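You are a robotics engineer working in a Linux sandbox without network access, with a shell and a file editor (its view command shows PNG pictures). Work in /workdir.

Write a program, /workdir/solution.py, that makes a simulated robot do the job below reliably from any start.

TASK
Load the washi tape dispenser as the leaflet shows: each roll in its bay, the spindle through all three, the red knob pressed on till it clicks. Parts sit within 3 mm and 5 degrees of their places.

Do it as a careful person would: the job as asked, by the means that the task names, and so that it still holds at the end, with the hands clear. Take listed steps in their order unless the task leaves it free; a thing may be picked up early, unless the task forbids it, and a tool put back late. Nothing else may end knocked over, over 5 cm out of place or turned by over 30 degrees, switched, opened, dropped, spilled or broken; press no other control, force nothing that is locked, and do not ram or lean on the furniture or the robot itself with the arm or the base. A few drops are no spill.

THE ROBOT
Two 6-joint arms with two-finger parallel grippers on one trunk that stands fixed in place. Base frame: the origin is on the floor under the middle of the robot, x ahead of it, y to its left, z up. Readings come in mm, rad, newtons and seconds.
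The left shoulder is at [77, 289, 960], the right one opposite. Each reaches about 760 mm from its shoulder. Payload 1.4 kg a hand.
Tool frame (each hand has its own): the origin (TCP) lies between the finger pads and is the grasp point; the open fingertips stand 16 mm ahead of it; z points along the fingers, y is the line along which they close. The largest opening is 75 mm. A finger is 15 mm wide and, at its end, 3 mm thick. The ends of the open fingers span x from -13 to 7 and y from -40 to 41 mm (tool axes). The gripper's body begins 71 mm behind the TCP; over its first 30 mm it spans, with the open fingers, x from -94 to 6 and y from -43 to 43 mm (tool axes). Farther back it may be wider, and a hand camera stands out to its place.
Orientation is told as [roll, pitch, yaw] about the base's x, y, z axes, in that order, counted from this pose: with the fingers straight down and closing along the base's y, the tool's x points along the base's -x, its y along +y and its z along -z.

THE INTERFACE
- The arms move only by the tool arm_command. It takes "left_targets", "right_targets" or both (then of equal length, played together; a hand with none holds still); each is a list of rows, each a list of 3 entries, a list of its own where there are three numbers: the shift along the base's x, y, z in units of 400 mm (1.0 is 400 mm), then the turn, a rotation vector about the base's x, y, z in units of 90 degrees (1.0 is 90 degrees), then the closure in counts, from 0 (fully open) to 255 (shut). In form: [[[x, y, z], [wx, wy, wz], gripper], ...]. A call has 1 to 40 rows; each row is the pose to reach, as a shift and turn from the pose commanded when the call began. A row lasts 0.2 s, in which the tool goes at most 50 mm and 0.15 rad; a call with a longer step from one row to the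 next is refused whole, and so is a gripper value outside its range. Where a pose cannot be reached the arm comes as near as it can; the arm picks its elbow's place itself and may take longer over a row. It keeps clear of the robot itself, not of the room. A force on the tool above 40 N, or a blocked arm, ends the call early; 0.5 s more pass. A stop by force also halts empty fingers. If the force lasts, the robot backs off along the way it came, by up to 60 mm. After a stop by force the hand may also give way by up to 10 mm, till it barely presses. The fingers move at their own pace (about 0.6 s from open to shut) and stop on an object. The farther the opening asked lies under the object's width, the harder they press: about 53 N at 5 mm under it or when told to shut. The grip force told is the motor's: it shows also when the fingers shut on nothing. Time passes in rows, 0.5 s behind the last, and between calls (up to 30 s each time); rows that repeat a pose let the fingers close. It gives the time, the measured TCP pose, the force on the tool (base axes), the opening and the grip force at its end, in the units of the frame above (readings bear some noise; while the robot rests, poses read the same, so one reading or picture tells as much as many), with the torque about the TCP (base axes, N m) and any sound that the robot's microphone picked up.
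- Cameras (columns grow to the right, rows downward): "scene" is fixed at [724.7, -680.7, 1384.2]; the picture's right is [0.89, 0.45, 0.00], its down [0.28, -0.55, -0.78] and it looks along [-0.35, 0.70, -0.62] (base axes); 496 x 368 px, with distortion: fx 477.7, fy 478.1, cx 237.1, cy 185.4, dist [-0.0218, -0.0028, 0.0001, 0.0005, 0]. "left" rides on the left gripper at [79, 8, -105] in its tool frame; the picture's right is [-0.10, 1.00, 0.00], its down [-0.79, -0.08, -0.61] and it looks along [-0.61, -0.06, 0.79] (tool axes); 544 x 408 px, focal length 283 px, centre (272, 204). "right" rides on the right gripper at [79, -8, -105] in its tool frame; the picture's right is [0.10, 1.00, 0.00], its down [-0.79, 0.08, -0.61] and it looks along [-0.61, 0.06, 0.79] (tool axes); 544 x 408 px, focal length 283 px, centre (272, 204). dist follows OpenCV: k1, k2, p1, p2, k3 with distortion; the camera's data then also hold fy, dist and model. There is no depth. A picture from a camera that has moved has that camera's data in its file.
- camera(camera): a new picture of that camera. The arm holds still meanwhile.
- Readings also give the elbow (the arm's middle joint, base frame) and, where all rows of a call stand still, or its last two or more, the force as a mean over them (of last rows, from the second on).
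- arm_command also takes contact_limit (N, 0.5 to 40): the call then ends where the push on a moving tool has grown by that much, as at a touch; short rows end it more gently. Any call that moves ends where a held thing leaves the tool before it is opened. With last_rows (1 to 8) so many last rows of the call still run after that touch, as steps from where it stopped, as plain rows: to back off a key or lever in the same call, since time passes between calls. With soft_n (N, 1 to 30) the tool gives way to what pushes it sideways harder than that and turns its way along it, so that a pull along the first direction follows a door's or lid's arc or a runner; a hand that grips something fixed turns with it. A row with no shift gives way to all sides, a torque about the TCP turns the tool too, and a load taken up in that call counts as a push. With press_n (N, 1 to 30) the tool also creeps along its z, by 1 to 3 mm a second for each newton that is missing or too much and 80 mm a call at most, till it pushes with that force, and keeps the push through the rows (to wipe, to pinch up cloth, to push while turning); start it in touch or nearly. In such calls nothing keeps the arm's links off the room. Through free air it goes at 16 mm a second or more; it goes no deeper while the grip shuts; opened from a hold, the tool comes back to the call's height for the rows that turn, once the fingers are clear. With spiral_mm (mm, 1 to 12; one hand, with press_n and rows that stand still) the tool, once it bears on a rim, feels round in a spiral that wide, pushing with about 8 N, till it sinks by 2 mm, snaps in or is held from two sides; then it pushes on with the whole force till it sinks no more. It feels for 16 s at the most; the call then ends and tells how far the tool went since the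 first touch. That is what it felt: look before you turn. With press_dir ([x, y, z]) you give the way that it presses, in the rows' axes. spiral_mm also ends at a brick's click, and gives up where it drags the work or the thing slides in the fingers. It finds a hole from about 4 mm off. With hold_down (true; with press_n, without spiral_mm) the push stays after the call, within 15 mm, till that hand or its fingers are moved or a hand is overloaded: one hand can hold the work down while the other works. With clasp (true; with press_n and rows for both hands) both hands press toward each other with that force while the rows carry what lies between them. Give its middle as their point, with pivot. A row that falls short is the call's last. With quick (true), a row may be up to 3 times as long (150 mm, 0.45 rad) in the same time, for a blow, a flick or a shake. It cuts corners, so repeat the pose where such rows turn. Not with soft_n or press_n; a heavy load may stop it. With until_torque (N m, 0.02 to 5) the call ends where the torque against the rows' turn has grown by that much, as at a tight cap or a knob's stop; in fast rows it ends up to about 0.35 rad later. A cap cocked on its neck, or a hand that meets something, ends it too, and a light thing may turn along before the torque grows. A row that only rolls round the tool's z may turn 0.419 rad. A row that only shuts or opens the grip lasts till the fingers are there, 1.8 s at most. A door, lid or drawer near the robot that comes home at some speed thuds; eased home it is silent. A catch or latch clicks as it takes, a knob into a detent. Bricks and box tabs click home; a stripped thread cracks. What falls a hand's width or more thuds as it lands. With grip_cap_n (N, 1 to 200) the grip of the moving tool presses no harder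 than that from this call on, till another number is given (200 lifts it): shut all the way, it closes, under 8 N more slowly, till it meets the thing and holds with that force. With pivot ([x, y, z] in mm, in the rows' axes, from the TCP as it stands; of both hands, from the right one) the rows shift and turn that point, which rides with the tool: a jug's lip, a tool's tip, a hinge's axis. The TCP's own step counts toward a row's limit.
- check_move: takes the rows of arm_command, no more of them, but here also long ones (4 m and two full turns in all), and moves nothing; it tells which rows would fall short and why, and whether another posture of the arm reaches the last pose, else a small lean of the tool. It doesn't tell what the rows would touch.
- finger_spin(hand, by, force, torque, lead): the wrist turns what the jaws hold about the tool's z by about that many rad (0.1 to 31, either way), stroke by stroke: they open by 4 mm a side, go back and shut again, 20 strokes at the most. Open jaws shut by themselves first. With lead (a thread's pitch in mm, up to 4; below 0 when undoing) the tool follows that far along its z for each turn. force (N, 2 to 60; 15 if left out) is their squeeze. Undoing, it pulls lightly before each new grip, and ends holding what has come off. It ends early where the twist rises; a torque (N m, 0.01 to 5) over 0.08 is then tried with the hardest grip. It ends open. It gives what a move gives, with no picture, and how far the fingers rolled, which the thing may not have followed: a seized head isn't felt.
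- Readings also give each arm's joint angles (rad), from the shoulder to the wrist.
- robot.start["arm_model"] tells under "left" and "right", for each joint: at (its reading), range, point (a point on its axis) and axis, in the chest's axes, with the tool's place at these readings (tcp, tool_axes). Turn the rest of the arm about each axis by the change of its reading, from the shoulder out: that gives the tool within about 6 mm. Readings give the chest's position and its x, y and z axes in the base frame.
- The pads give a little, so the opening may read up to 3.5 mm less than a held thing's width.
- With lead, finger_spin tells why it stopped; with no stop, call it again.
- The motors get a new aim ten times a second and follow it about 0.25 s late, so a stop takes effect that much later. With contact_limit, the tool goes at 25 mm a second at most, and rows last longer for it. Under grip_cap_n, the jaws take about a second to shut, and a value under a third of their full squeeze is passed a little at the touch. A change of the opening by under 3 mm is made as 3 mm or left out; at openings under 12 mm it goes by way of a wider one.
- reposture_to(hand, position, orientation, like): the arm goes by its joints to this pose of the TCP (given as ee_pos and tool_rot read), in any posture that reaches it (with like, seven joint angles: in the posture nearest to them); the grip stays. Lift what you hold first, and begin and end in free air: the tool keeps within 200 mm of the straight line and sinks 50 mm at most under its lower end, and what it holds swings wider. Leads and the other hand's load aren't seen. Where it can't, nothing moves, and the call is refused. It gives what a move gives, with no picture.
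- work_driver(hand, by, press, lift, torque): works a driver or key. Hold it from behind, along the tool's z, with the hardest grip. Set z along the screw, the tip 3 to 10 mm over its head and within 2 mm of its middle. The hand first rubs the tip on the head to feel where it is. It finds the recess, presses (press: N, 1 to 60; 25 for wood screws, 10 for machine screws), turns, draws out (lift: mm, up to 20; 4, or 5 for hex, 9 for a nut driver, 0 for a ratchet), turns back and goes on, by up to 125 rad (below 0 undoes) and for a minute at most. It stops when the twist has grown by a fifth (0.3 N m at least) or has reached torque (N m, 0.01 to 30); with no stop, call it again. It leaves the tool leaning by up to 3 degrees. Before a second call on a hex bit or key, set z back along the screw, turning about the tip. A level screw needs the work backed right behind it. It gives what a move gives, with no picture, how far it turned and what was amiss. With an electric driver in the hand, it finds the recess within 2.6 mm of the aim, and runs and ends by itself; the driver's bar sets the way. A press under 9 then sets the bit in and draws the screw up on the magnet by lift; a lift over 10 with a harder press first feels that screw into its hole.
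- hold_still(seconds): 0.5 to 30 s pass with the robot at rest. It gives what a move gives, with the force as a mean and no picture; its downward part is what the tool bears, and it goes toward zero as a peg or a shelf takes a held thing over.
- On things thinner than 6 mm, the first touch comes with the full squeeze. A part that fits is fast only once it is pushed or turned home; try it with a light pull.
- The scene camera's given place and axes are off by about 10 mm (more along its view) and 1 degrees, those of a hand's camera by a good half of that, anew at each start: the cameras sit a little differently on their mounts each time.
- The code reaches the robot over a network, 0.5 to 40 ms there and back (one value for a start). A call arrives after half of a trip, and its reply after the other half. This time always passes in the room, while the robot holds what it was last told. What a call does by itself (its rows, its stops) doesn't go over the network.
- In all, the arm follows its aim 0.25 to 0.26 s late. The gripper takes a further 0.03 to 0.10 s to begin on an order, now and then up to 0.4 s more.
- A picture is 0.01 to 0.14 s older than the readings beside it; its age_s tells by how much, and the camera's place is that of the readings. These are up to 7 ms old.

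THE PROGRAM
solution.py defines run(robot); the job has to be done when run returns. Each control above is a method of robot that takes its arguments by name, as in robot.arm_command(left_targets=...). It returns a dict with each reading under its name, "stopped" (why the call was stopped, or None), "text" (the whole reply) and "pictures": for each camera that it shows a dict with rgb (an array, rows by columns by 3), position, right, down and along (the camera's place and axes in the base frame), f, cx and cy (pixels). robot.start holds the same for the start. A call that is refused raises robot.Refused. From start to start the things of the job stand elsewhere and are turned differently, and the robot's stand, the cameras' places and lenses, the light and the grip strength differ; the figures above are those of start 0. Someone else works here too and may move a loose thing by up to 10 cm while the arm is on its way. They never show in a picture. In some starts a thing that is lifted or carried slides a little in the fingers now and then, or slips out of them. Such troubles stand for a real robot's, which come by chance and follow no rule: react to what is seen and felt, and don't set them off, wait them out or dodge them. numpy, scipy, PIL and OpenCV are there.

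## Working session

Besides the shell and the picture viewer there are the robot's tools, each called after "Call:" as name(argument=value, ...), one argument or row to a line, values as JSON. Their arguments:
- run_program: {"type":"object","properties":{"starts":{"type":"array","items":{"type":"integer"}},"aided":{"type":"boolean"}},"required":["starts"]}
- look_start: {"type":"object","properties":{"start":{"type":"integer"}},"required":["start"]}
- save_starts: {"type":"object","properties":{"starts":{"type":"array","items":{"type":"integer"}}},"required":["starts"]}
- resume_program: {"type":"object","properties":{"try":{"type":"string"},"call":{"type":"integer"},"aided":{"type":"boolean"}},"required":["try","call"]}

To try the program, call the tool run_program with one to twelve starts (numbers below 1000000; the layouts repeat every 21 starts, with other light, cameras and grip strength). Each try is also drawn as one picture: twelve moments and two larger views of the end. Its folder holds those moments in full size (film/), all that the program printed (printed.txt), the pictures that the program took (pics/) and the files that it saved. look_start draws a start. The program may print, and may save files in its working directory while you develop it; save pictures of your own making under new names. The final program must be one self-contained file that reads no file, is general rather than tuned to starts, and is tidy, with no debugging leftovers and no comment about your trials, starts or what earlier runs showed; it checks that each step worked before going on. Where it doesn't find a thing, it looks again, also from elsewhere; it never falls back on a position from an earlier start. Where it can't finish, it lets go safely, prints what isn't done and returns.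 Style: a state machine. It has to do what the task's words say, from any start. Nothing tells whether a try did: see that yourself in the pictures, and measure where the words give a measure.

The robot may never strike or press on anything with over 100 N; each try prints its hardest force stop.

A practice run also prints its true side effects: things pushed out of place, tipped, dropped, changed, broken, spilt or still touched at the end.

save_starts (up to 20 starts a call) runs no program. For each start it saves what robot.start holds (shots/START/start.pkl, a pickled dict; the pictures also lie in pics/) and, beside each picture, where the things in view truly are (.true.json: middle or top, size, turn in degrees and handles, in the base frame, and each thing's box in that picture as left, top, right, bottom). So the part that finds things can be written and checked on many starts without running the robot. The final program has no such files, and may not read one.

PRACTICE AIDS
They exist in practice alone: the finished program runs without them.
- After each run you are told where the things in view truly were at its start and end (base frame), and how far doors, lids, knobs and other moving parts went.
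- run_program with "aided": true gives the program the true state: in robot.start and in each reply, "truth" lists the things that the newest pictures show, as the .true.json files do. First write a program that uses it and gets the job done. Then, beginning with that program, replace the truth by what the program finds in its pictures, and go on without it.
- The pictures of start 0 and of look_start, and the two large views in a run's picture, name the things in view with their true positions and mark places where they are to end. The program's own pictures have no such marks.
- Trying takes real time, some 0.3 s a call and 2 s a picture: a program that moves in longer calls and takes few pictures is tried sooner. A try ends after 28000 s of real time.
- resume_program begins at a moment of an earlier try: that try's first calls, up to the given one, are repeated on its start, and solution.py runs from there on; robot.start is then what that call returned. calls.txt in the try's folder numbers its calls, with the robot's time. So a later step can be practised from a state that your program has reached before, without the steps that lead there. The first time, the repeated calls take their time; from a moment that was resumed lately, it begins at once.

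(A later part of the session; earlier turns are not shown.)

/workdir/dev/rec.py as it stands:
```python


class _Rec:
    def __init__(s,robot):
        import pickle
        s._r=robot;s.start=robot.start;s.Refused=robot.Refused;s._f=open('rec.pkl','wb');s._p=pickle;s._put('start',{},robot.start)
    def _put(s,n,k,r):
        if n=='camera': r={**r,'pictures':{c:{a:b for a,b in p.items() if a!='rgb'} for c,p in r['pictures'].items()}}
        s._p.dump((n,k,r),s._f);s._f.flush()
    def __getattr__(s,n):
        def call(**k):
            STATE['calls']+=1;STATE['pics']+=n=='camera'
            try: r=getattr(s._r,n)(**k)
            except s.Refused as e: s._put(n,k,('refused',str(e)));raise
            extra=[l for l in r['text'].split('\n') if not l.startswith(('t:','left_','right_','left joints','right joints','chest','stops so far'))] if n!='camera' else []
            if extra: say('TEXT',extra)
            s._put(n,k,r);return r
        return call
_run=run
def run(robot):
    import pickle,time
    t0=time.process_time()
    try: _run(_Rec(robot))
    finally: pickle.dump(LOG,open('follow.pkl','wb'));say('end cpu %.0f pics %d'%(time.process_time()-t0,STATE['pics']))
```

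```bash
cd /workdir; sed -n 290,540p src/g_plan.py
```

```text
        turns = spins(thing.name)
        if thing.name in ROLLS:
            turns = np.concatenate([turns, HALF_TURN @ turns])
        tools = M[..., None, :, :] @ (turns @ G)
        ease = self.ease(arm, tools, grip_width(thing.name, G) + OPENING, {**poses, thing: None}, beside)
        return ease.max(-1), turns[ease.argmax(-1)]

    def loading(self, arm, thing, G, stand, poses):
        """Best ease of loading a part by this grip, and the part's pose in the stand's frame for it."""
        name = thing.name
        ends = np.concatenate([seat @ spins(name, *((6, 6) if name in ROLLS else (10, 60))) for seat in seats(name)])
        width, poses = WIDTHS[name] + 8, {**poses, thing: None, self.stand: None}
        if name in ROLLS:
            stages = [shift(0, 0, 3) @ ends]
        else:
            stages = [ends @ shift(-back, 0, 0) for back in ((0, TRAVEL / 2, TRAVEL) if name == "spindle" else (0, 30))]
        tools = stand[..., None, :, :] @ (np.array(stages) @ G)[:, None]
        ease = self.ease(arm, tools, width, poses).min(0)
        if name not in ROLLS:
            q = arm.joints(tools[0])
            lead = arm.strain(q, PRESS * arm.side * stand[..., None, :3, 0], inv(G)[:3, 3])
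            ease = np.min([ease, 0.5 + arm.room(q + lead) / 0.12, (MOST_LEAD - np.abs(lead).max(-1)) / 0.05], 0)
        rows = hand_spheres(width)
        own = (self.stand.solid.distance(apply(stages[0] @ G, rows[:, :3])) - rows[:, 3]) / rows[:, 4]
        spin = np.arccos(np.abs(ends[:, 2, 2]).clip(max=1))
        ease = np.minimum(ease, 1.2 + 1.5 * own.min(1)) - (1.5 if name in ROLLS else 0.2) * spin
        crossing = arm.side * ends[:, 0, 0] < 0     # from the other arm's side, it hides the part from that
        ease = np.where(crossing, np.minimum(ease, 0.3 * ease), ease)
        return ease.max(-1).reshape(stand.shape[:-2]), ends[ease.argmax(-1)].reshape(stand.shape)

    def hands_for(self, thing):
        return {"spindle": self.arms[1:], "knob": self.arms[:1]}.get(thing.name, self.arms)

    def loose(self):
        """The parts that lie on the table, in their order."""
        return [t for t in self.known() if t is not self.stand and t.parent is None]

    def in_stand(self, thing):
        return inv(self.pose(self.stand)) @ self.pose(thing)

    def misfit(self, part):
        """How far a part is from its seat, and the angle of its axis with the seat's."""
        M = min((inv(seat) @ self.in_stand(part) for seat in seats(part.name)), key=lambda M: -M[0, 0])
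        return np.linalg.norm(M[:3, 3]), np.arccos(min(M[0, 0], 1))

    def shortfall(self, part):
        """How far the spindle or the knob has yet to go along the stand's axis; infinite if it is off that."""
        M = inv(seats(part.name)[0]) @ self.in_stand(part)
        return -M[0, 3] if np.linalg.norm(M[1:3, 3]) < 8 and M[0, 0] > 0.98 else np.inf

    def threaded(self, part):
        """Whether the spindle is in the stand's bore, or the knob on its pin, if only part of the way."""
        return part.name not in ROLLS and self.shortfall(part) < PIN_LENGTH + SHAFT_LENGTH * (part.name == "spindle")

    def loaded(self, part):
        if part.parent is not self.stand or part not in self.known():
            return False
        if part.name in ROLLS:
            return (np.array(self.misfit(part)) < (4, 9 * DEG)).all()
        return self.shortfall(part) < THREADED[part.name]

    def strays(self):
        """The parts that have fallen onto the stand."""
        return [t for t in self.known() if t.parent is self.stand and not self.loaded(t) and not self.threaded(t)]

    def can_load(self, move):
        """Whether the held part can be loaded as it lies in the fingers, where the stand is now."""
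        G = inv(spun(move.thing.origin, inv(move.grip)[:3, 1]))
        return self.loading(move.arm, move.thing, G, self.pose(self.stand), {})[0] > -0.3

    def direct(self, thing, poses):
        """The easiest way to take a part as it lies and load it."""
        moves, stand = [], self.where(self.stand, poses)
        for arm in self.hands_for(thing):
            for rank, G in enumerate(loading_grips(thing.name)):
                ease, spin = self.taking(arm, thing, G, self.where(thing, poses), poses)
                then, end = self.loading(arm, thing, G, stand, poses) if ease > -1 else (-1, None)
                ease = min(ease, then) + 0.1 * max(ease, then) - 0.08 * rank
                moves.append(Move(ease, arm, thing, G, spin, end, True))
        return easiest(moves)

    def regrip(self, part, beside=None):
        """The easiest grip on the spindle or the knob when it is on the stand's axis already."""
        (arm,), moves = self.hands_for(part), []
        for rank, G in enumerate(loading_grips(part.name)):
            ease, spin = self.taking(arm, part, G, self.pose(part), {self.stand: None}, beside)
            end = spun(seats(part.name)[0], (self.in_stand(part) @ spin)[:3, 1])
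            moves.append(Move(ease - 0.08 * rank, arm, part, G, spin, end, True))
        return easiest(moves)

    def prospect(self, poses):
        """Zero if all parts can be loaded one after the other with ease, else less. A bad way into the
        stand counts most, since it doesn't help to lay the part elsewhere."""
        poses, stand, total = dict(poses), self.where(self.stand, poses), 0
        for part in (t for t in self.loose() if self.where(t, poses) is not None):
            ease = way_in = self.direct(part, poses).ease
            if ease < GOOD + 0.3 and part.name != "spindle":
                way_in = max(self.loading(arm, part, G, stand, dict.fromkeys(self.loose()))[0]
                             for arm in self.hands_for(part) for G in loading_grips(part.name))
            total -= sum(0.3 * np.clip(GOOD + 0.3 - e, 0, 1.5) + (e < FAIR) for e in (ease, way_in, way_in))
            poses[part] = None
        return total

    def free_places(self, thing, M, poses):
        """Places on the table for a thing that is turned like one of the poses M."""
        free = (self.inland > (52 if thing is self.stand else 42)) & (self.open > 40)
        spots = GRID[::5, ::5][free[::5, ::5]]
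        places = (pose(p=np.c_[spots, np.full(len(spots), self.table)])[:, None] @ M).reshape(-1, 4, 4)
        return places[self.room_round(thing, places, poses) > 9]

    def room_round(self, thing, places, poses):
        if thing is self.stand:
            points = apply(places, [(x, y, 0) for x in range(-66, 67, 33) for y in range(-48, 49, 24)])
        else:
            points = apply(places, thing.solid.edges[::len(thing.solid.edges) // 40 + 1, :3])
        points[..., 2] = self.table + 13
        return np.minimum(self.distance(points, {**poses, thing: None}), look_up(self.inland, points) + 5).min(1)

    def stand_goal(self):
        """The best place to work at, the parts that lie there, and what it is worth."""
        left, right = self.arms
        spindle, knob, now = self.things["spindle"], self.things["knob"], self.pose(self.stand)
        away, gone = {t: None for t in self.loose() if t is not spindle}, {t: None for t in self.loose()}
        places = self.free_places(self.stand, pose(about(2, np.arange(-110, -29, 10) * DEG)), away)
        grips = loading_grips("spindle")
        if spindle in gone:
            eases = [self.taking(right, spindle, G, self.pose(spindle), {**gone, self.stand: None})[0] for G in grips]
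            grips = [G for G, ease in zip(grips, eases) if ease >= min(FAIR, max(eases))]
        work = np.minimum(np.max([self.loading(right, spindle, G, places, gone)[0] for G in grips], 0),
                          self.loading(left, knob, loading_grips("knob")[0], places, gone)[0]).clip(max=1.7)
        carry = np.max([np.minimum(self.taking(arm, self.stand, G, now, gone)[0],
                                   self.taking(arm, self.stand, G, places, gone)[0])
                        for arm in self.arms for G in shifting_grips("stand")], 0)
        lying = np.array([self.room_round(self.stand, places, {**gone, t: self.pose(t)}) < 9 for t in away])
        lying = lying.reshape(len(away), len(places)).T
        worth = (2 * work + 0.6 * carry.clip(0, GOOD) - lying.sum(1)
                 - np.linalg.norm(places[:, :2, 3] - now[:2, 3], axis=1) / 500)
        goals = []
        for i in np.argsort(-worth)[:40]:
            blockers = [t for t, there in zip(away, lying[i]) if there]
            poses = {self.stand: places[i], **dict.fromkeys(blockers)}
            goals.append((worth[i] + self.prospect(poses), places[i], blockers))
        return max(goals, key=lambda goal: goal[0])

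    def stand_move(self, goal):
        """Bring the stand to the goal, or to a place from which other grips can do so."""
        places = self.free_places(self.stand, pose(about(2, np.arange(0, 360, 15) * DEG)), {})
        places = np.concatenate([[self.pose(self.stand), goal], places])
        ways = [(arm, G) for arm in self.arms for G in shifting_grips("stand")]
        ease = np.array([self.taking(arm, self.stand, G, places, {})[0] for arm, G in ways]).clip(max=1.7)
        detour = sum(farness(places, M) for M in places[:2]) / 600
        worth = np.where(np.arange(len(places)) == 1, 9.0, -9.0)
        for _ in range(2):
            onward = np.minimum(ease, worth).max(1, keepdims=True)
            worth = np.maximum(worth, np.minimum(ease, onward).max(0) - 0.4 - detour)
        worth[0] = -9
        total = np.minimum(np.minimum(ease[:, :1], ease), worth) - 0.002 * np.arange(len(ways))[:, None] % 0.008
        k, i = np.unravel_index(total.argmax(), total.shape)
        return Move(min(ease[k, 0], ease[k, i]), ways[k][0], self.stand, ways[k][1], np.eye(4), places[i])

    def carrying(self, part, places):
        """For each of these places, the easiest move that brings the part there."""
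        moves = [Move(-9, None, part, None, None, place) for place in places]
        for arm in self.arms:
            for G in shifting_grips(part.name):
                ease, spin = self.taking(arm, part, G, self.pose(part), {})
                if ease > TIGHT:
                    for i, (then, turn) in enumerate(zip(*self.taking(arm, part, G, places, {}))):
                        moves[i] = easiest([moves[i], Move(min(ease, then, 1.7), arm, part, G, spin, places[i] @ turn)])
        return [move for move in moves if move.ease > TIGHT]

    def shifts_of(self, part, poses):
        """The most promising ways to lay a part down elsewhere, each with its prospect."""
        moves = []
        for ways in laying_poses(part.name):
            places = self.free_places(part, ways, {})
            places = places[self.room_round(part, places, poses) > 9]
            if len(places) and not any(move.ease > BARE for move in moves):
                moves += self.carrying(part, np.random.default_rng(0).permutation(places)[:400])
        if not moves:
            return []
        ends = np.array([move.end for move in moves])
        again = np.max([self.taking(arm, part, G, ends, poses)[0]
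                        for arm in self.hands_for(part) for G in loading_grips(part.name)[::2]], 0)
        worth = (np.array([move.ease for move in moves]) + again.clip(0, 1.7)
                 + look_up(self.inland, ends[:, :3, 3]).clip(max=70) / 100 - farness(ends, self.pose(part)) / 600)
        out = []
        for i in np.argsort(-worth):
            if len(out) < 12 and all(farness(ends[i], move.end) > 35 for _, move in out):
                risk = np.less(moves[i].ease, (BARE, FAIR)).sum()
                out.append((worth[i] / 3 - risk + self.prospect({**poses, part: ends[i]}), moves[i]))
        return out

    def best_shift(self, parts, poses):
        options = [option for part in parts for option in self.shifts_of(part, poses)]
        return max(options, key=lambda option: option[0], default=(0, None))[1]

    def laying(self, move, source):
        """The move changed so that it lays the held thing down near its goal on the table, or else near its source."""
        arm, thing, wanted = move.arm, move.thing, move.end
        ways = np.concatenate(laying_poses(thing.name))
        if move.loads:
            wanted = pose(about(2, heading(self.pose(thing))), [*source, self.table]) @ ways[0]
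        places = np.concatenate([[wanted], self.free_places(thing, ways, {})])
        ease, spin = self.taking(arm, thing, move.grip, places, {})
        ease[0] -= 9 * (self.room_round(thing, places[:1], {})[0] < 5)
        i = np.argmax(ease.clip(max=GOOD) - farness(places, wanted) / 300)
        return Move(ease[i], arm, thing, move.grip, move.spin, places[i] @ spin[i])

    def unsettled(self):
        """Whether the stand is empty and at a place where some part can't be loaded well."""
        held = {t: None for t in self.known() if isinstance(t.parent, Arm)}
        return not any(t.parent is self.stand for t in self.known()) and self.prospect(held) < -2

    def resettling(self):
        """A move that brings the empty stand nearer to a good place to work at, if that is worth while."""
        now = self.prospect({})
        if now > -0.45:
            return None
        _, goal, blockers = self.stand_goal()
        #D say('goal',goal[:2,3],round(heading(goal)/DEG),[b.name for b in blockers],'now %.1f'%now,'then %.1f'%self.prospect({self.stand: goal, **dict.fromkeys(blockers)}))
        if self.prospect({self.stand: goal, **dict.fromkeys(blockers)}) - 0.3 * len(blockers) < now + 0.4:
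            return None
        if blockers:
            return self.best_shift(blockers[:1], {self.stand: goal, **dict.fromkeys(blockers[1:])})
        return self.stand_move(goal)

    def next_move(self, part, shifts):
        """The next move toward loading this part; `shifts` counts how often each thing has been moved."""
        inside = [t for t in self.known() if t.parent is self.stand]
        if part in inside and self.threaded(part):
            return self.regrip(part)
        if part.name in ROLLS and any(map(self.threaded, inside)):
            return None
        move = None
        if inside:
            move = self.best_shift(self.strays(), {})
        elif shifts.total() < 8:
            move = self.resettling()
        if move and move.ease > BARE:
            return move
        move = self.direct(part, {})
        if move.ease < (BARE if part.name == "spindle" else FAIR):
            others = [t for t in self.loose() if t is not part and t.name != "spindle"]
            helping = [t for t in others if self.direct(part, {t: None}).ease > move.ease + 0.2]
            other = self.best_shift([t for t in (part, *helping) if shifts[t] < 4], {})
            if other and min(other.ease, self.direct(part, {other.thing: other.end}).ease) > move.ease + 0.1:
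                move = other
            elif other and move.ease < TIGHT:
                move = other
        return move if move.ease > TIGHT else None
```

View /workdir/runs/044_start181/film.png

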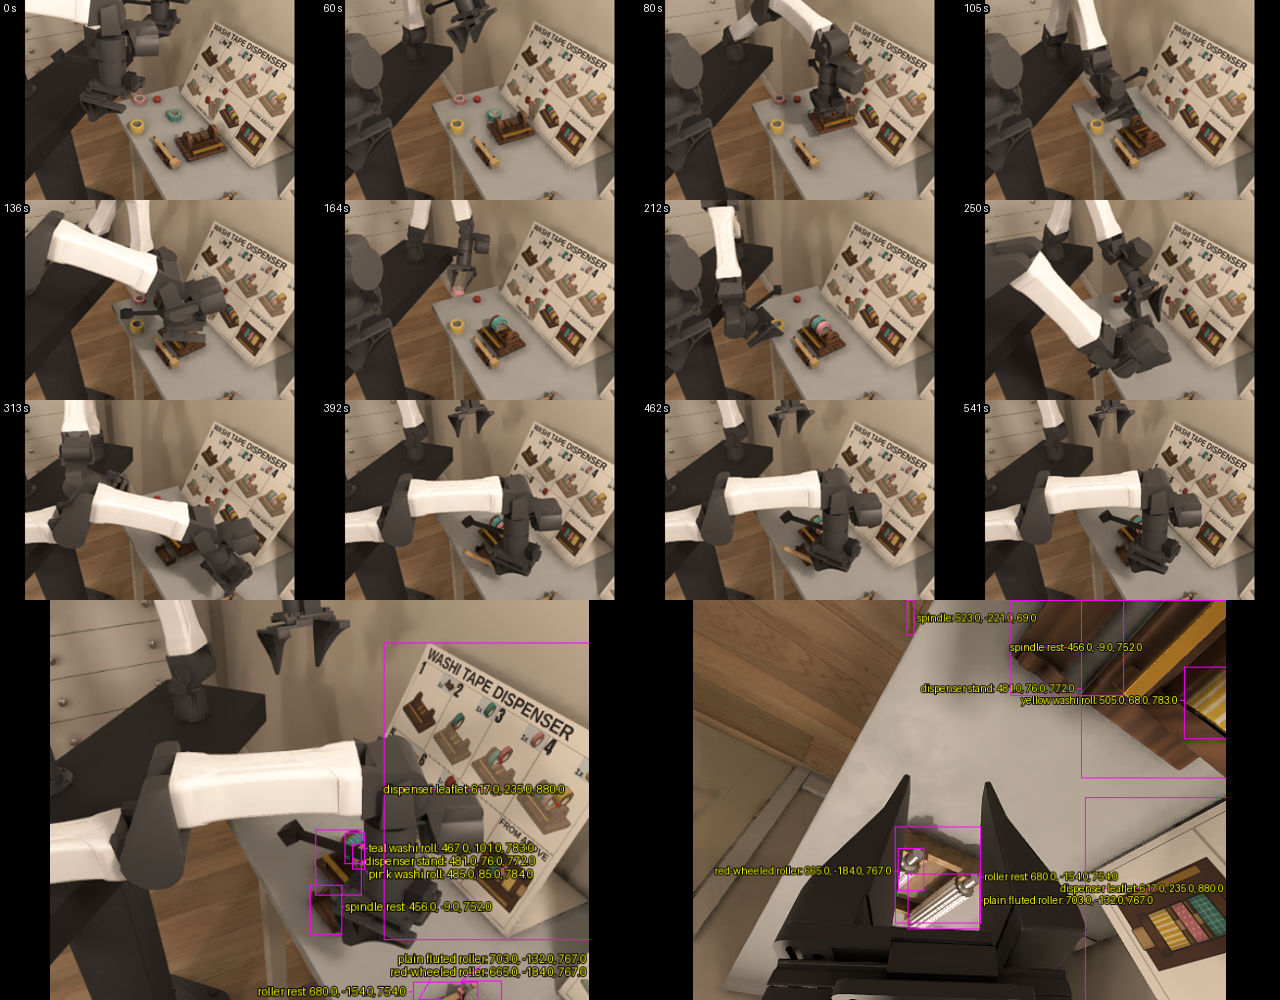

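```bash
cd /workdir; sed -n 165,225p runs/044_start181/calls.txt; ls runs/044_start181; ls runs/044_start181/pics | sed -n 100,150p; cat dev/pc.py; cat build.sh
```

```text
165 271.5 s arm_command
166 273.2 s arm_command
167 274.8 s arm_command
168 275.9 s arm_command
169 278.0 s arm_command
170 278.0 s camera
171 281.5 s arm_command
172 287.9 s arm_command
173 287.9 s camera
174 287.9 s camera
175 290.7 s arm_command
176 290.7 s camera
177 290.7 s camera
178 292.7 s arm_command
179 294.4 s arm_command
180 295.9 s arm_command
181 297.3 s arm_command
182 297.3 s camera
183 297.3 s camera
184 299.7 s arm_command
185 301.0 s arm_command
186 302.5 s arm_command
187 303.8 s arm_command
188 303.8 s camera
189 303.9 s camera
190 305.6 s arm_command
191 307.1 s arm_command
192 308.8 s arm_command
193 310.3 s arm_command
194 310.3 s camera
195 310.3 s camera
196 312.0 s arm_command
197 313.4 s arm_command
198 314.7 s arm_command
199 316.1 s arm_command
200 316.1 s camera
201 316.1 s camera
202 317.9 s arm_command
203 319.9 s arm_command
204 321.4 s arm_command
205 322.9 s arm_command
206 326.3 s arm_command
207 326.3 s camera
208 326.3 s camera
209 330.0 s arm_command
210 330.0 s camera
211 334.6 s arm_command
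212 334.6 s camera
213 339.7 s arm_command
214 345.6 s arm_command
215 345.6 s camera
216 345.6 s camera
217 346.5 s camera
218 346.5 s camera
219 349.3 s arm_command
220 349.3 s camera
221 354.2 s arm_command
222 354.2 s camera
223 358.6 s arm_command
224 362.7 s arm_command
225 362.7 s camera
calls.txt
film
film.png
pics
printed.txt
solution.py
122_right.png
124_left.json
124_left.png
125_right.json
125_right.png
128_left.json
128_left.png
129_right.json
129_right.png
131_left.json
131_left.png
132_right.json
132_right.png
135_left.json
135_left.png
136_right.json
136_right.png
140_left.json
140_left.png
141_right.json
141_right.png
143_left.json
143_left.png
146_left.json
146_left.png
149_left.json
149_left.png
153_left.json
153_left.png
154_right.json
154_right.png
158_left.json
158_left.png
159_right.json
159_right.png
165_left.json
165_left.png
166_right.json
166_right.png
168_left.json
168_left.png
169_right.json
169_right.png
171_left.json
171_left.png
172_right.json
172_right.png
176_left.json
176_left.png
177_right.json
177_right.png
import sys,glob,os,numpy as np,cv2
from PIL import Image
from show import grid
run=sys.argv[1];cols=int(sys.argv[2]);want=[int(a) for a in sys.argv[3:]]
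calls=[l.split() for l in open(f'/workdir/runs/{run}/calls.txt')];cams=[(int(c[0]),c[1]) for c in calls if c[-1]=='camera']
files=[f for f in sorted(glob.glob(f'/workdir/runs/{run}/pics/*.png'),key=lambda f:int(os.path.basename(f).split('_')[0])) if '/000_' not in f]
print(len(cams),len(files))
ims=[]
for (c,t),f in zip(cams,files):
    if c in want:
        im=np.array(Image.open(f).convert('RGB'));cv2.putText(im,f'{c} {t}s {os.path.basename(f)}',(4,16),0,.55,(0,255,255),2);ims.append(im)
grid(ims,cols)
#!/bin/bash
# build.sh [final | extra files]
cd /workdir
if [ "$1" = final ]; then cat src/*.py | grep -v '^ *#D ' > solution.py
else (cat src/*.py | sed 's/#D //'; cat dev/dbg.py "$@" dev/rec.py) > solution.py; fi
python -m py_compile solution.py && wc -l solution.py
```

```bash
cd /workdir; cat src/b_arm.py
```

```text
# ---------------------------------------------------------------- arms

ROW = 0.2                                   # seconds
FAST, SLOW, GENTLE = 130.0, 45.0, 14.0      # mm/s


def closure_for(width):
    return int(round(255 * (1 - np.clip(width, 0, 75) / 75)))


class Stopped(Exception):
    """A move ended early."""


class Barred(Stopped):
    """The robot left part of a move out, to keep clear of itself."""


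class Arm:
    """Kinematics of one arm, its estimated errors and what its joints' friction has shown."""

    JOINTS = [0, 1, 3, 4, 5, 6]
    FRICTION = np.array([3.5, 12.5, 10.5, 10, 6, 5]) * 1e-3     # half the dead band, rad
    STIFFNESS = np.array([80, 80, 80, 10, 10, 10]) * 1e3        # N mm/rad
    WORKSPACE = shift(500, 0, 750)

    def __init__(self, start, hand):
        model = start["arm_model"][hand]
        self.hand, self.side = hand, 1 if hand == "left" else -1
        chest = pose(np.array(start["chest axes"]).T, start["chest position"])
        point = apply(chest, np.array(model["point"])[self.JOINTS])
        tcp = apply(chest, [model["tcp"]])[0]
        self.limits = np.array(model["range"])[self.JOINTS]
        at = np.array(model["at"])[self.JOINTS]
        self.base = np.r_[point[0, :2], point[1, 2]]
        plane = (point - self.base) @ about(2, -self.side * at[0])
        self.shoulder = plane[1, 0]
        self.upper = np.linalg.norm(plane[2] - plane[1])
        fore = (plane[3] - plane[2]) @ about(1, at[1] + at[2])
        self.fore, self.bend = np.hypot(fore[0], fore[2]), np.arctan2(fore[0], fore[2])
        along = about(1, at[1:4].sum() - np.pi)[:, 2]
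        self.neck = (plane[3] - plane[4]) @ along
        wrist = point[3] - about(2, -self.side * at[0]) @ along * self.neck
        self.offset = np.array(model["tool_axes"]) @ chest[:3, :3].T @ (tcp - wrist)

        self.error = np.zeros(18)                           # joint zeros, base, tool
        self.friction, self.bias = self.FRICTION, np.zeros(6)   # half width and middle of the dead band
        self.push, self.push_point = np.zeros(3), np.zeros(3)   # force in the base's axes, at a point of the tool
        self.closure = 0
        self.moves_since_stop = np.inf
        self.read(start)
        self.aim = self.q.copy()
        self.mount = self.given_mount = inv(self.reading) @ picture_pose(start["pictures"][hand])

    def read(self, reply):
        h = self.hand
        R = Rotation.from_euler("xyz", reply[h + "_tool_rot"]).as_matrix() @ FINGERS_DOWN
        self.reading = pose(R, reply[h + "_ee_pos"])
        self.q = self.motor_joints(self.reading)
        self.width = reply[h + "_gripper_width"]
        self.force = np.array(reply[h + "_wrist_force"])

    def links(self, q):
        """Elbow, both ends of the forearm, wrist, the motor that stands out from it, and the tool's pose."""
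        q = np.asarray(q)
        yaw, pitch = about(2, -self.side * q[..., 0]), q[..., 1:4].sum(-1) - np.pi

        def leaning(angle):
            return (yaw @ about(1, angle))[..., 2]
        elbow = self.base + yaw[..., 0] * self.shoulder + leaning(q[..., 1]) * self.upper
        end = elbow + leaning(q[..., 1] + q[..., 2] + self.bend) * self.fore
        heel = end - leaning(q[..., 1] + q[..., 2]) * self.fore * np.cos(self.bend)
        wrist = end - leaning(pitch) * self.neck
        R = yaw @ about(1, pitch)
        motor = wrist + 58 * R[..., 0]
        R = R @ about(0, self.side * (q[..., 4] - np.pi / 2)) @ about(2, self.side * q[..., 5]) @ FINGERS_DOWN
        return elbow, heel, end, wrist, motor, pose(R, wrist + R @ self.offset)

    def motor_pose(self, q):
        return self.links(q)[-1]

    def motor_joints(self, M):
        """Joint angles for tool poses as the motors tell them; beyond reach the elbow is out of range."""
        wrist = M[..., :3, 3] - M[..., :3, :3] @ self.offset - self.base
        yaw = np.arctan2(wrist[..., 1], wrist[..., 0])
        R = about(2, -yaw) @ M[..., :3, :3] @ FINGERS_DOWN
        pitch = np.arctan2(R[..., 0, 2], R[..., 2, 2])
        x = np.hypot(wrist[..., 0], wrist[..., 1]) - self.shoulder + self.neck * np.sin(pitch)
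        z = wrist[..., 2] + self.neck * np.cos(pitch)
        c = (x * x + z * z - self.upper ** 2 - self.fore ** 2) / (2 * self.upper * self.fore)
        knee = np.arccos(np.clip(c, -1, 1))
        q2 = np.arctan2(x, z) - np.arctan2(self.fore * np.sin(knee), self.upper + self.fore * np.cos(knee))
        q3 = knee - self.bend - np.maximum(c - 1, 0)
        q5 = np.pi / 2 - self.side * np.arcsin(np.clip(R[..., 1, 2], -1, 1))
        q6 = self.side * np.arctan2(R[..., 1, 0], R[..., 1, 1])
        return np.stack([-self.side * yaw, q2, q3, wrap(pitch + np.pi - q2 - q3), q5, q6], -1)

    def frames(self, error):
        return self.WORKSPACE @ twist(error[6:12]) @ inv(self.WORKSPACE), twist(error[12:])

    def tool(self, q=None, error=None):
        """Where the hand truly is at these motor angles."""
        error = self.error if error is None else error
        base, tip = self.frames(error)
        return base @ self.motor_pose((self.q if q is None else q) + error[:6]) @ tip

    def limbs(self, q):
        """Frames at the end of the forearm and at the wrist, with x along it and toward the motor."""
        heel, end, wrist, motor = apply(self.frames(self.error)[0], self.links(q + self.error[:6])[1:5])
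        y = about(2, -self.side * q[0])[:, 1]
        return [spun(pose(np.c_[unit(b - a), y, y], a), y) for a, b in ((end, heel), (wrist, motor))]

    def joints(self, M):
        base, tip = self.frames(self.error)
        return self.motor_joints(inv(base) @ M @ inv(tip)) - self.error[:6]

    def room(self, q):
        """How far the joints keep from their limits and from the outstretched arm, in rad."""
        low = np.maximum(self.limits[:, 0], [-9, -9, 0.55, -9, 0.3, -9])
        high = np.minimum(self.limits[:, 1], [9, 9, 9, 9, np.pi - 0.3, 9])
        return np.minimum(q - low, high - q).min(-1)

    def strain(self, q, push, point):
        """How far the commands have to lead the joints for this point of the tool to push with this force."""
        places = apply(self.motor_pose(q[..., None, :] + 1e-5 * np.eye(7, 6)), [point])[..., 0, :]
        work = (places * push[..., None, :]).sum(-1)
        return (work[..., :6] - work[..., 6:]) / 1e-5 / self.STIFFNESS

    def timed(self, path):
        """The path from the present posture on, and the length up to each of its points in mm."""
        path = np.vstack([self.q, path])
        steps = np.maximum(np.linalg.norm(np.diff(self.motor_pose(path)[:, :3, 3], axis=0), axis=1),
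                           170 * np.abs(np.diff(path, axis=0)).max(1))
        return path, np.r_[0, np.cumsum(steps + 1e-6)]

    def aims(self, path, push):
        """Commands that make the joints follow the path. Each leads its joint by the dead band, and the
        last lies in the middle of the band, where the joint stops creeping. Also tells how each last moved."""
        at, way, out = self.q, np.zeros(6), []
        for q, force in zip(path, np.linspace(self.push, push, len(path) + 1)[1:]):
            moves = np.abs(q - at) > 5e-4
            way, at = np.where(moves, np.sign(q - at), way), np.where(moves, q, at)
            rest = at + self.bias + (self.strain(at, force, self.push_point) if force.any() else 0)
            out.append(rest + way * self.friction)
        self.push = push
        return out + [out[-1]] * 2 + [rest], way

    def learn(self, goal, way, far):
        """Note how far from their goal the joints came to rest. After a stop, that tells where the command is."""
        wanted = self.motor_pose(goal)
        if self.moves_since_stop < 4 and far:
            self.moves_since_stop += 1
            off = np.r_[(self.reading - wanted)[:3, 3], untwist(inv(wanted) @ self.reading)[3:]] / self.moves_since_stop
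            self.aim = self.motor_joints(shift(*off[:3]) @ self.motor_pose(self.aim) @ pose(rot(off[3:])))
        elif gap(self.reading, wanted)[0] < 12:
            miss = (goal - self.q).clip(-0.02, 0.02) * np.abs(way)
            self.bias = self.bias + miss * 0.3
            friction = self.friction + way * miss * (0.1 if far else 0.2)
            self.friction = friction.clip(0.5 * self.FRICTION, 1.6 * self.FRICTION)


class Body:
    """Moves the arms by their joints."""

    def __init__(self, robot):
        self.robot = robot
        self.arms = self.left, self.right = [Arm(robot.start, h) for h in HANDS]
        self.heard = ""

    def send(self, aims):
        """Play joint commands, given for one arm or both."""
        count = max(map(len, aims.values()))
        aims = {arm: np.array([arm.aim, *aims.get(arm, [arm.aim] * count)]) for arm in self.arms}
        steps = np.max([[max(d / 45, w / 0.135) for d, w in map(gap, M[:-1], M[1:])]
                        for M in (arm.motor_pose(a) for arm, a in aims.items())], 0)
        times = np.concatenate([i + np.arange(1, n + 1) / n for i, n in enumerate(steps.astype(int) + 1)])
        for first in range(0, len(times), 40):
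            rows, ends = {}, {}
            for arm, a in aims.items():
                q = between(times[first:first + 40], np.arange(len(a)), a)
                M, now = arm.motor_pose(q), arm.motor_pose(arm.aim)
                shifts, turns = (M[:, :3, 3] - now[:3, 3]) / 400, rotvec(M[:, :3, :3] @ now[:3, :3].T) / (np.pi / 2)
                rows[arm.hand + "_targets"] = [[s, w, arm.closure] for s, w in zip(shifts.tolist(), turns.tolist())]
                ends[arm] = q[-1]
            reply = self.take_in(self.robot.arm_command(**rows))
            stop = reply["stopped"] or next((row for row in reply["text"].splitlines() if "out of reach" in row), None)
            if stop:
                self.take_in(self.robot.hold_still(seconds=1))
                for arm in self.arms:
                    arm.aim, arm.push, arm.moves_since_stop = arm.q, np.zeros(3), 0
                raise (Stopped if reply["stopped"] else Barred)(stop)
            for arm in self.arms:
                arm.aim = ends[arm]

    def take_in(self, reply):
        self.heard += "".join(row for row in reply["text"].splitlines() if row.startswith("heard"))
        for arm in self.arms:
            arm.read(reply)
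        return reply

    def follow(self, paths, speed, pushes=None, rows=1, free=True):
        """Take one arm or both along paths of joint angles, at this mean speed in mm/s. The force
        that a hand pushes with changes evenly to its new value. Only free moves are learnt from."""
        timed = {arm: arm.timed(path) for arm, path in paths.items()}
        for arm, (_, length) in timed.items():
            arm.bias = arm.bias * np.exp(-free * length[-1] / 50)       # it holds only near where it was learnt
        rows = max(rows, int(max(length[-1] for _, length in timed.values()) / speed / ROW) + 1)
        t = np.arange(1, rows + 1) / rows
        share = t - 0.1 * np.sin(2 * np.pi * t)
        plans = {arm: arm.aims(between(share * length[-1], length, path), (pushes or {}).get(arm, arm.push))
                 for arm, (path, length) in timed.items()}
        self.send({arm: aims for arm, (aims, _) in plans.items()})
        for arm, (path, length) in timed.items():
            #D LOG.append(('follow',arm.hand,path[0],path[-1],arm.q,plans[arm][1],arm.bias.copy(),arm.friction.copy(),length[-1],speed,free,arm.push))
            if free:
                arm.learn(path[-1], plans[arm][1], length[-1] > 15)

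    def bear(self, pushes):
        """Change the forces that the hands push with, where they are."""
        self.follow({arm: [arm.q] for arm in pushes}, GENTLE, pushes, rows=5, free=False)

    def surge(self, gain):
        """Have both hands push so many times harder for a moment."""
        pulse = (gain - 1) * np.array([0.5, 1, 1, 0.5, 0])
        self.send({arm: arm.aim + np.outer(pulse, arm.strain(arm.q, arm.push, arm.push_point)) for arm in self.arms})

    def set_fingers(self, arm, width):
        arm.closure = closure_for(width)
        self.send({arm: [arm.aim] * 2})
```

```bash
cd /workdir/dev; export OMP_NUM_THREADS=1 OPENBLAS_NUM_THREADS=1; PYTHONPATH=. python pc.py 044_start181 3 173 174 182 183 194 195 200 201 207 208 215 216
```

```text
Traceback (most recent call last):
  File "/workdir/dev/pc.py", line 1, in <module>
    import sys,glob,os,numpy as np,cv2
ModuleNotFoundError: No module named 'cv2'
```

View /workdir/v/a.png

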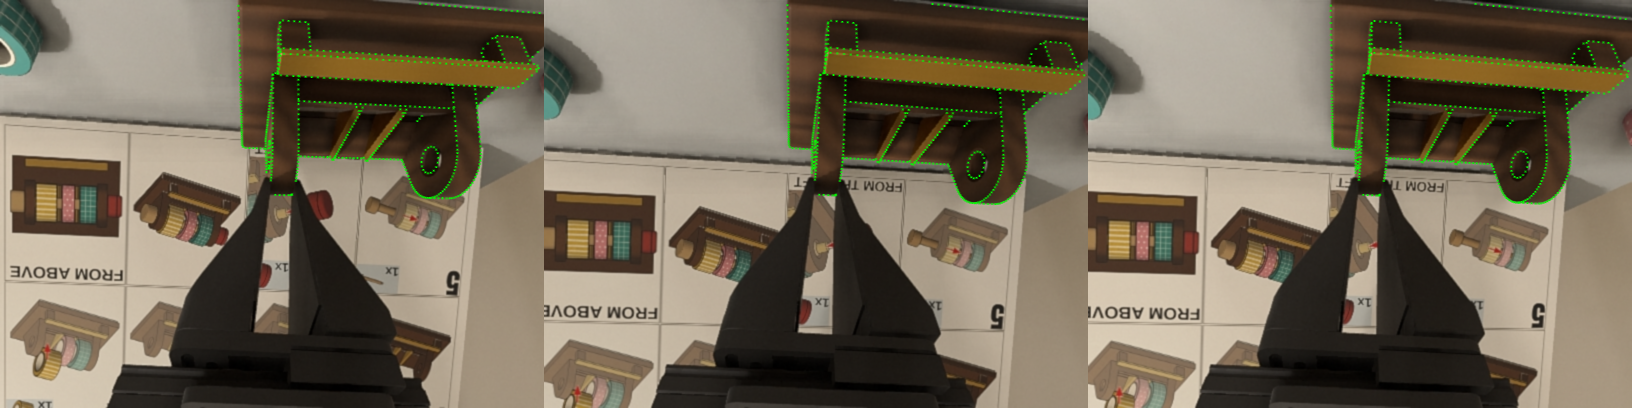

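```bash
cd /workdir/dev; echo $PYTHONPATH; export OMP_NUM_THREADS=1 OPENBLAS_NUM_THREADS=1; python pc.py 044_start181 3 173 174 182 183 194 195 200 201 207 208 215 216
```

```text
165 165
```

View /workdir/v/a.png

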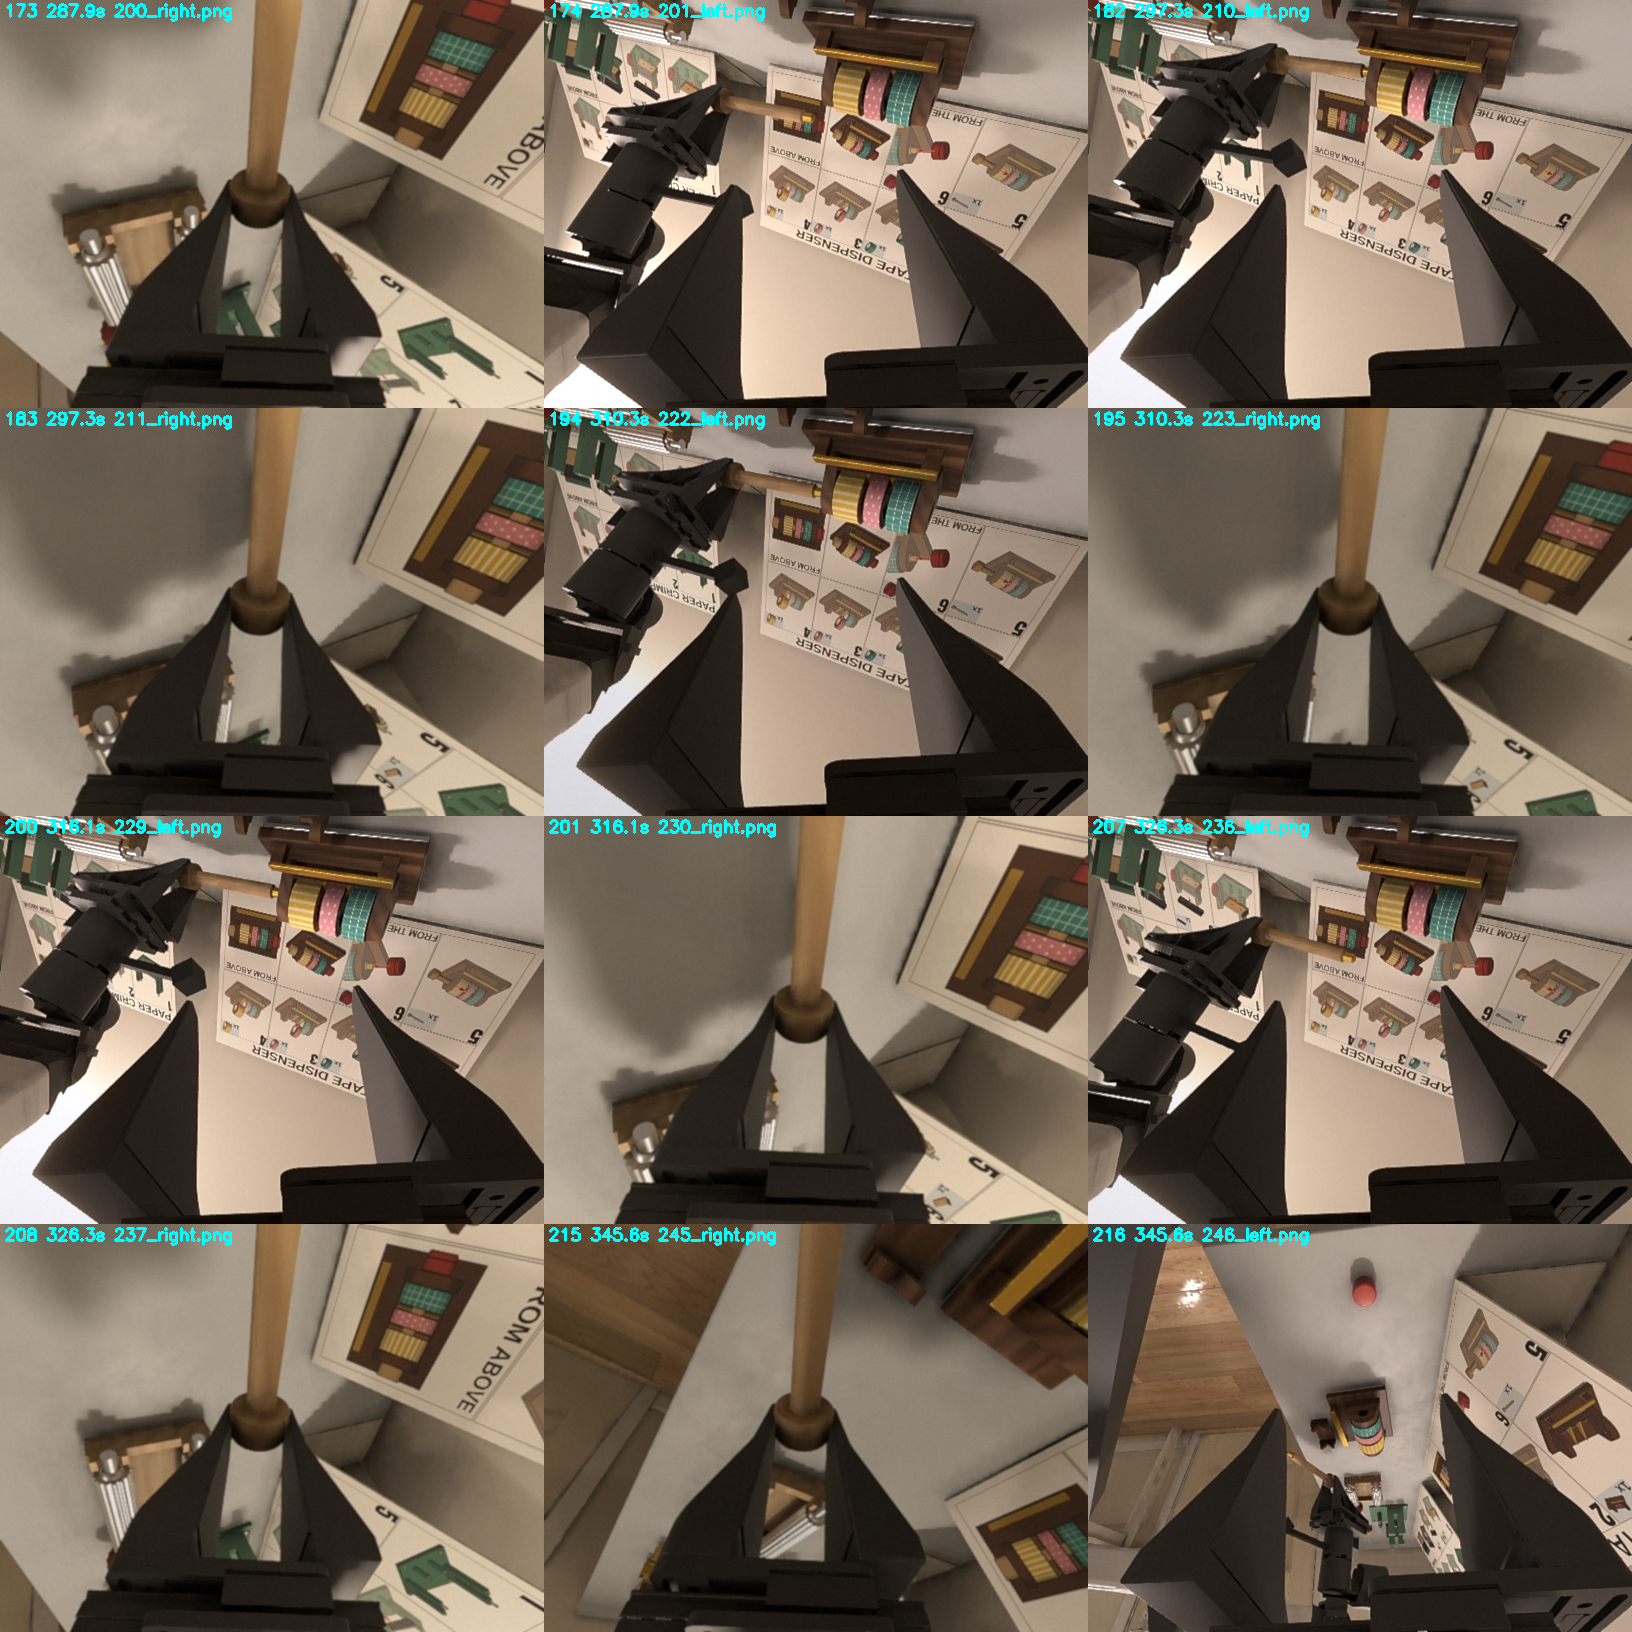

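```bash
cd /workdir; ./build.sh; cat dev/sum.sh; cat runs/044_start176/printed.txt; cat runs/044_start176/calls.txt | tr '\n' ';' | cut -c1-2500
```

```text
2418 solution.py
#!/bin/bash
# sum.sh NNN
for d in /workdir/runs/$1*; do echo "--- $(basename $d)"; python - $d <<'E'
import sys,re
out='';low={}
for l in open(sys.argv[1]+'/log.txt'):
    c,_,t=l.strip().partition(' ');t=re.sub(r'\s+',' ',t.strip()).replace('[ ','[').replace(' ]',']')
    if t.startswith('== STATE fetch'): out+=f'\n{c} '+t[15:]
    elif t.startswith('TROUBLE'): out+=f' !!{c} '+t[8:60]+'!!'
    elif t.startswith('before release'): out+=' rel'+t[15:]
    elif t.startswith('insert'): p=t.split('[');out+=' i%s:%s'%('/'.join(p[0].split()[1:]),p[1].split()[0])
    elif t.startswith('engage'): out+=' eng%s:%s'%(t.split()[1],t.split()[5])
    elif t.startswith('press'): out+=' p'+t.split()[1]
    elif t.startswith('TEXT'): out+=f' <{c} '+t[6:50]+'>'
    elif t.startswith('loosen') and int(c)>9: out+='~'
    elif t.startswith('bring'): out+='.'
    elif t.startswith('INJECT'): out+=' '+t
    elif t.startswith('find ') and int(c)>9: out+=' {%s}'%t[5:]
    elif t.startswith('== STATE give') or t.startswith('== STATE rel'): out+=' '+t
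    elif t.startswith('go ') and float(t.split()[3])<0.8: out+=f' go{c}:{t.split()[3]}'
    elif t.startswith('== STATE inspect'): out+='\n'
    elif t.startswith('final'): out+=' '+t[6:9]+t[t.index('['):]
    elif t.startswith('end'): out+=' | '+t
    elif t.startswith('pic') and float(t.split()[4])<.35: out+=f' ({c}{t.split()[2]} {t.split()[3][:3]}{t.split()[4]})'
print(out.strip())
E
done
fetch: stopped in row 7 (left hand): the held thing left the tool; the commanded pose is now the measured one
Not done: the teal roll isn't in its place.
Not done: the pink roll isn't in its place.
Not done: the yellow roll isn't in its place.
Not done: the spindle isn't in its place.
Not done: the knob isn't in its place.
1 1.9 s arm_command;2 1.9 s camera;3 1.9 s camera;4 3.8 s arm_command;5 3.8 s camera;6 3.8 s camera;7 5.8 s arm_command;8 5.8 s camera;9 5.8 s camera;10 33.9 s arm_command;11 37.4 s arm_command;12 37.4 s camera;13 37.4 s camera;14 41.0 s arm_command;15 41.0 s camera;16 42.9 s arm_command;17 44.2 s arm_command;18 45.5 s arm_command;19 45.5 s camera;20 46.9 s arm_command;21 49.0 s arm_command;22 51.2 s arm_command;23 51.2 s camera;24 53.1 s arm_command;25 53.1 s camera;26 53.1 s camera;27 56.6 s arm_command;28 58.1 s arm_command;29 58.1 s camera;30 60.4 s arm_command;31 62.5 s arm_command;32 64.1 s arm_command;33 66.2 s arm_command;34 66.2 s camera;35 79.4 s arm_command;36 79.4 s camera;37 79.5 s camera;38 83.2 s arm_command;39 83.2 s camera;40 85.1 s arm_command;41 85.1 s camera;42 86.7 s arm_command;43 88.0 s arm_command;44 89.3 s arm_command;45 90.6 s arm_command;46 91.7 s arm_command;47 93.8 s arm_command;48 95.5 s arm_command;49 97.0 s hold_still;50 97.0 s camera;51 97.0 s camera;52 100.1 s arm_command;53 100.1 s camera;54 103.0 s arm_command;55 103.0 s camera;56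 114.3 s arm_command;57 114.3 s camera;58 117.8 s arm_command;59 117.8 s camera;60 122.2 s arm_command;61 122.2 s camera;62 124.9 s arm_command;63 124.9 s camera;64 133.8 s camera;65 133.8 s camera;66 136.1 s arm_command;67 136.1 s camera;68 138.8 s arm_command;69 138.8 s camera;70 148.8 s arm_command;71 148.8 s camera;72 152.4 s arm_command;73 152.4 s camera;74 156.7 s arm_command;75 156.7 s camera;76 159.4 s arm_command;77 159.4 s camera;78 175.1 s arm_command;79 179.4 s arm_command;
```

Call:
run_program(
  starts=[181,176],
  aided=true,
)

```text
start 181: the program ran to its end; ended at 439 s after 273 calls; force stops 0; side effects: none; picture: runs/045_start181/film.png
truly, at the start (base frame, mm): dispenser stand middle [547.0, 69.0, 772.0], turned 41.0 degrees; teal washi roll middle [429.0, 178.0, 750.0], turned -144.0 degrees; pink washi roll middle [276.0, 226.0, 748.0], turned 136.0 degrees; yellow washi roll middle [330.0, 76.0, 753.0], turned -165.0 degrees; spindle middle [452.0, -5.0, 764.0], turned -41.0 degrees; red end knob middle [339.0, 251.0, 749.0], turned 152.0 degrees; spindle rest middle [456.0, -9.0, 752.0], turned -41.0 degrees; dispenser leaflet middle [617.0, 235.0, 880.0], turned -45.0 degrees; red-wheeled roller middle [665.0, -184.0, 767.0], turned 105.0 degrees; roller rest middle [680.0, -154.0, 754.0], turned -45.0 degrees; plain fluted roller middle [703.0, -132.0, 767.0], turned 87.0 degrees
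truly, at the end (base frame, mm): dispenser stand middle [479.0, 75.0, 772.0], turned -41.0 degrees; teal washi roll middle [464.0, 100.0, 783.0], turned -130.0 degrees; pink washi roll middle [484.0, 83.0, 783.0], turned 49.0 degrees; yellow washi roll middle [503.0, 67.0, 783.0], turned 49.0 degrees; spindle middle [487.0, 80.0, 783.0], turned -131.0 degrees; red end knob middle [439.0, 122.0, 783.0], turned -131.0 degrees; dispenser leaflet middle [617.0, 235.0, 880.0], turned -45.0 degrees; spindle rest middle [456.0, -9.0, 752.0], turned -41.0 degrees

start 176: the program ran to its end; ended at 550 s after 333 calls; force stops 0; side effects: none; picture: runs/045_start176/film.png
truly, at the start (base frame, mm): dispenser stand middle [510.0, 46.0, 772.0], turned -55.0 degrees; teal washi roll middle [434.0, 163.0, 750.0], turned 47.0 degrees; pink washi roll middle [605.0, -83.0, 748.0], turned 3.0 degrees; yellow washi roll middle [317.0, 46.0, 753.0], turned 117.0 degrees; spindle middle [501.0, -140.0, 764.0], turned -54.0 degrees; red end knob middle [394.0, 26.0, 749.0], turned -73.0 degrees; spindle rest middle [505.0, -145.0, 752.0], turned -54.0 degrees; dispenser leaflet middle [652.0, 129.0, 880.0], turned -45.0 degrees
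truly, at the end (base frame, mm): dispenser stand middle [459.0, 60.0, 772.0], turned -60.0 degrees; teal washi roll middle [453.0, 89.0, 783.0], turned 30.0 degrees; pink washi roll middle [466.0, 67.0, 783.0], turned 30.0 degrees; yellow washi roll middle [479.0, 44.0, 783.0], turned -150.0 degrees; spindle middle [468.0, 63.0, 783.0], turned -150.0 degrees; red end knob middle [437.0, 118.0, 783.0], turned 30.0 degrees; spindle rest middle [505.0, -145.0, 752.0], turned -53.0 degrees; dispenser leaflet middle [652.0, 129.0, 880.0], turned -45.0 degrees
seat_roll: something is in the way
```

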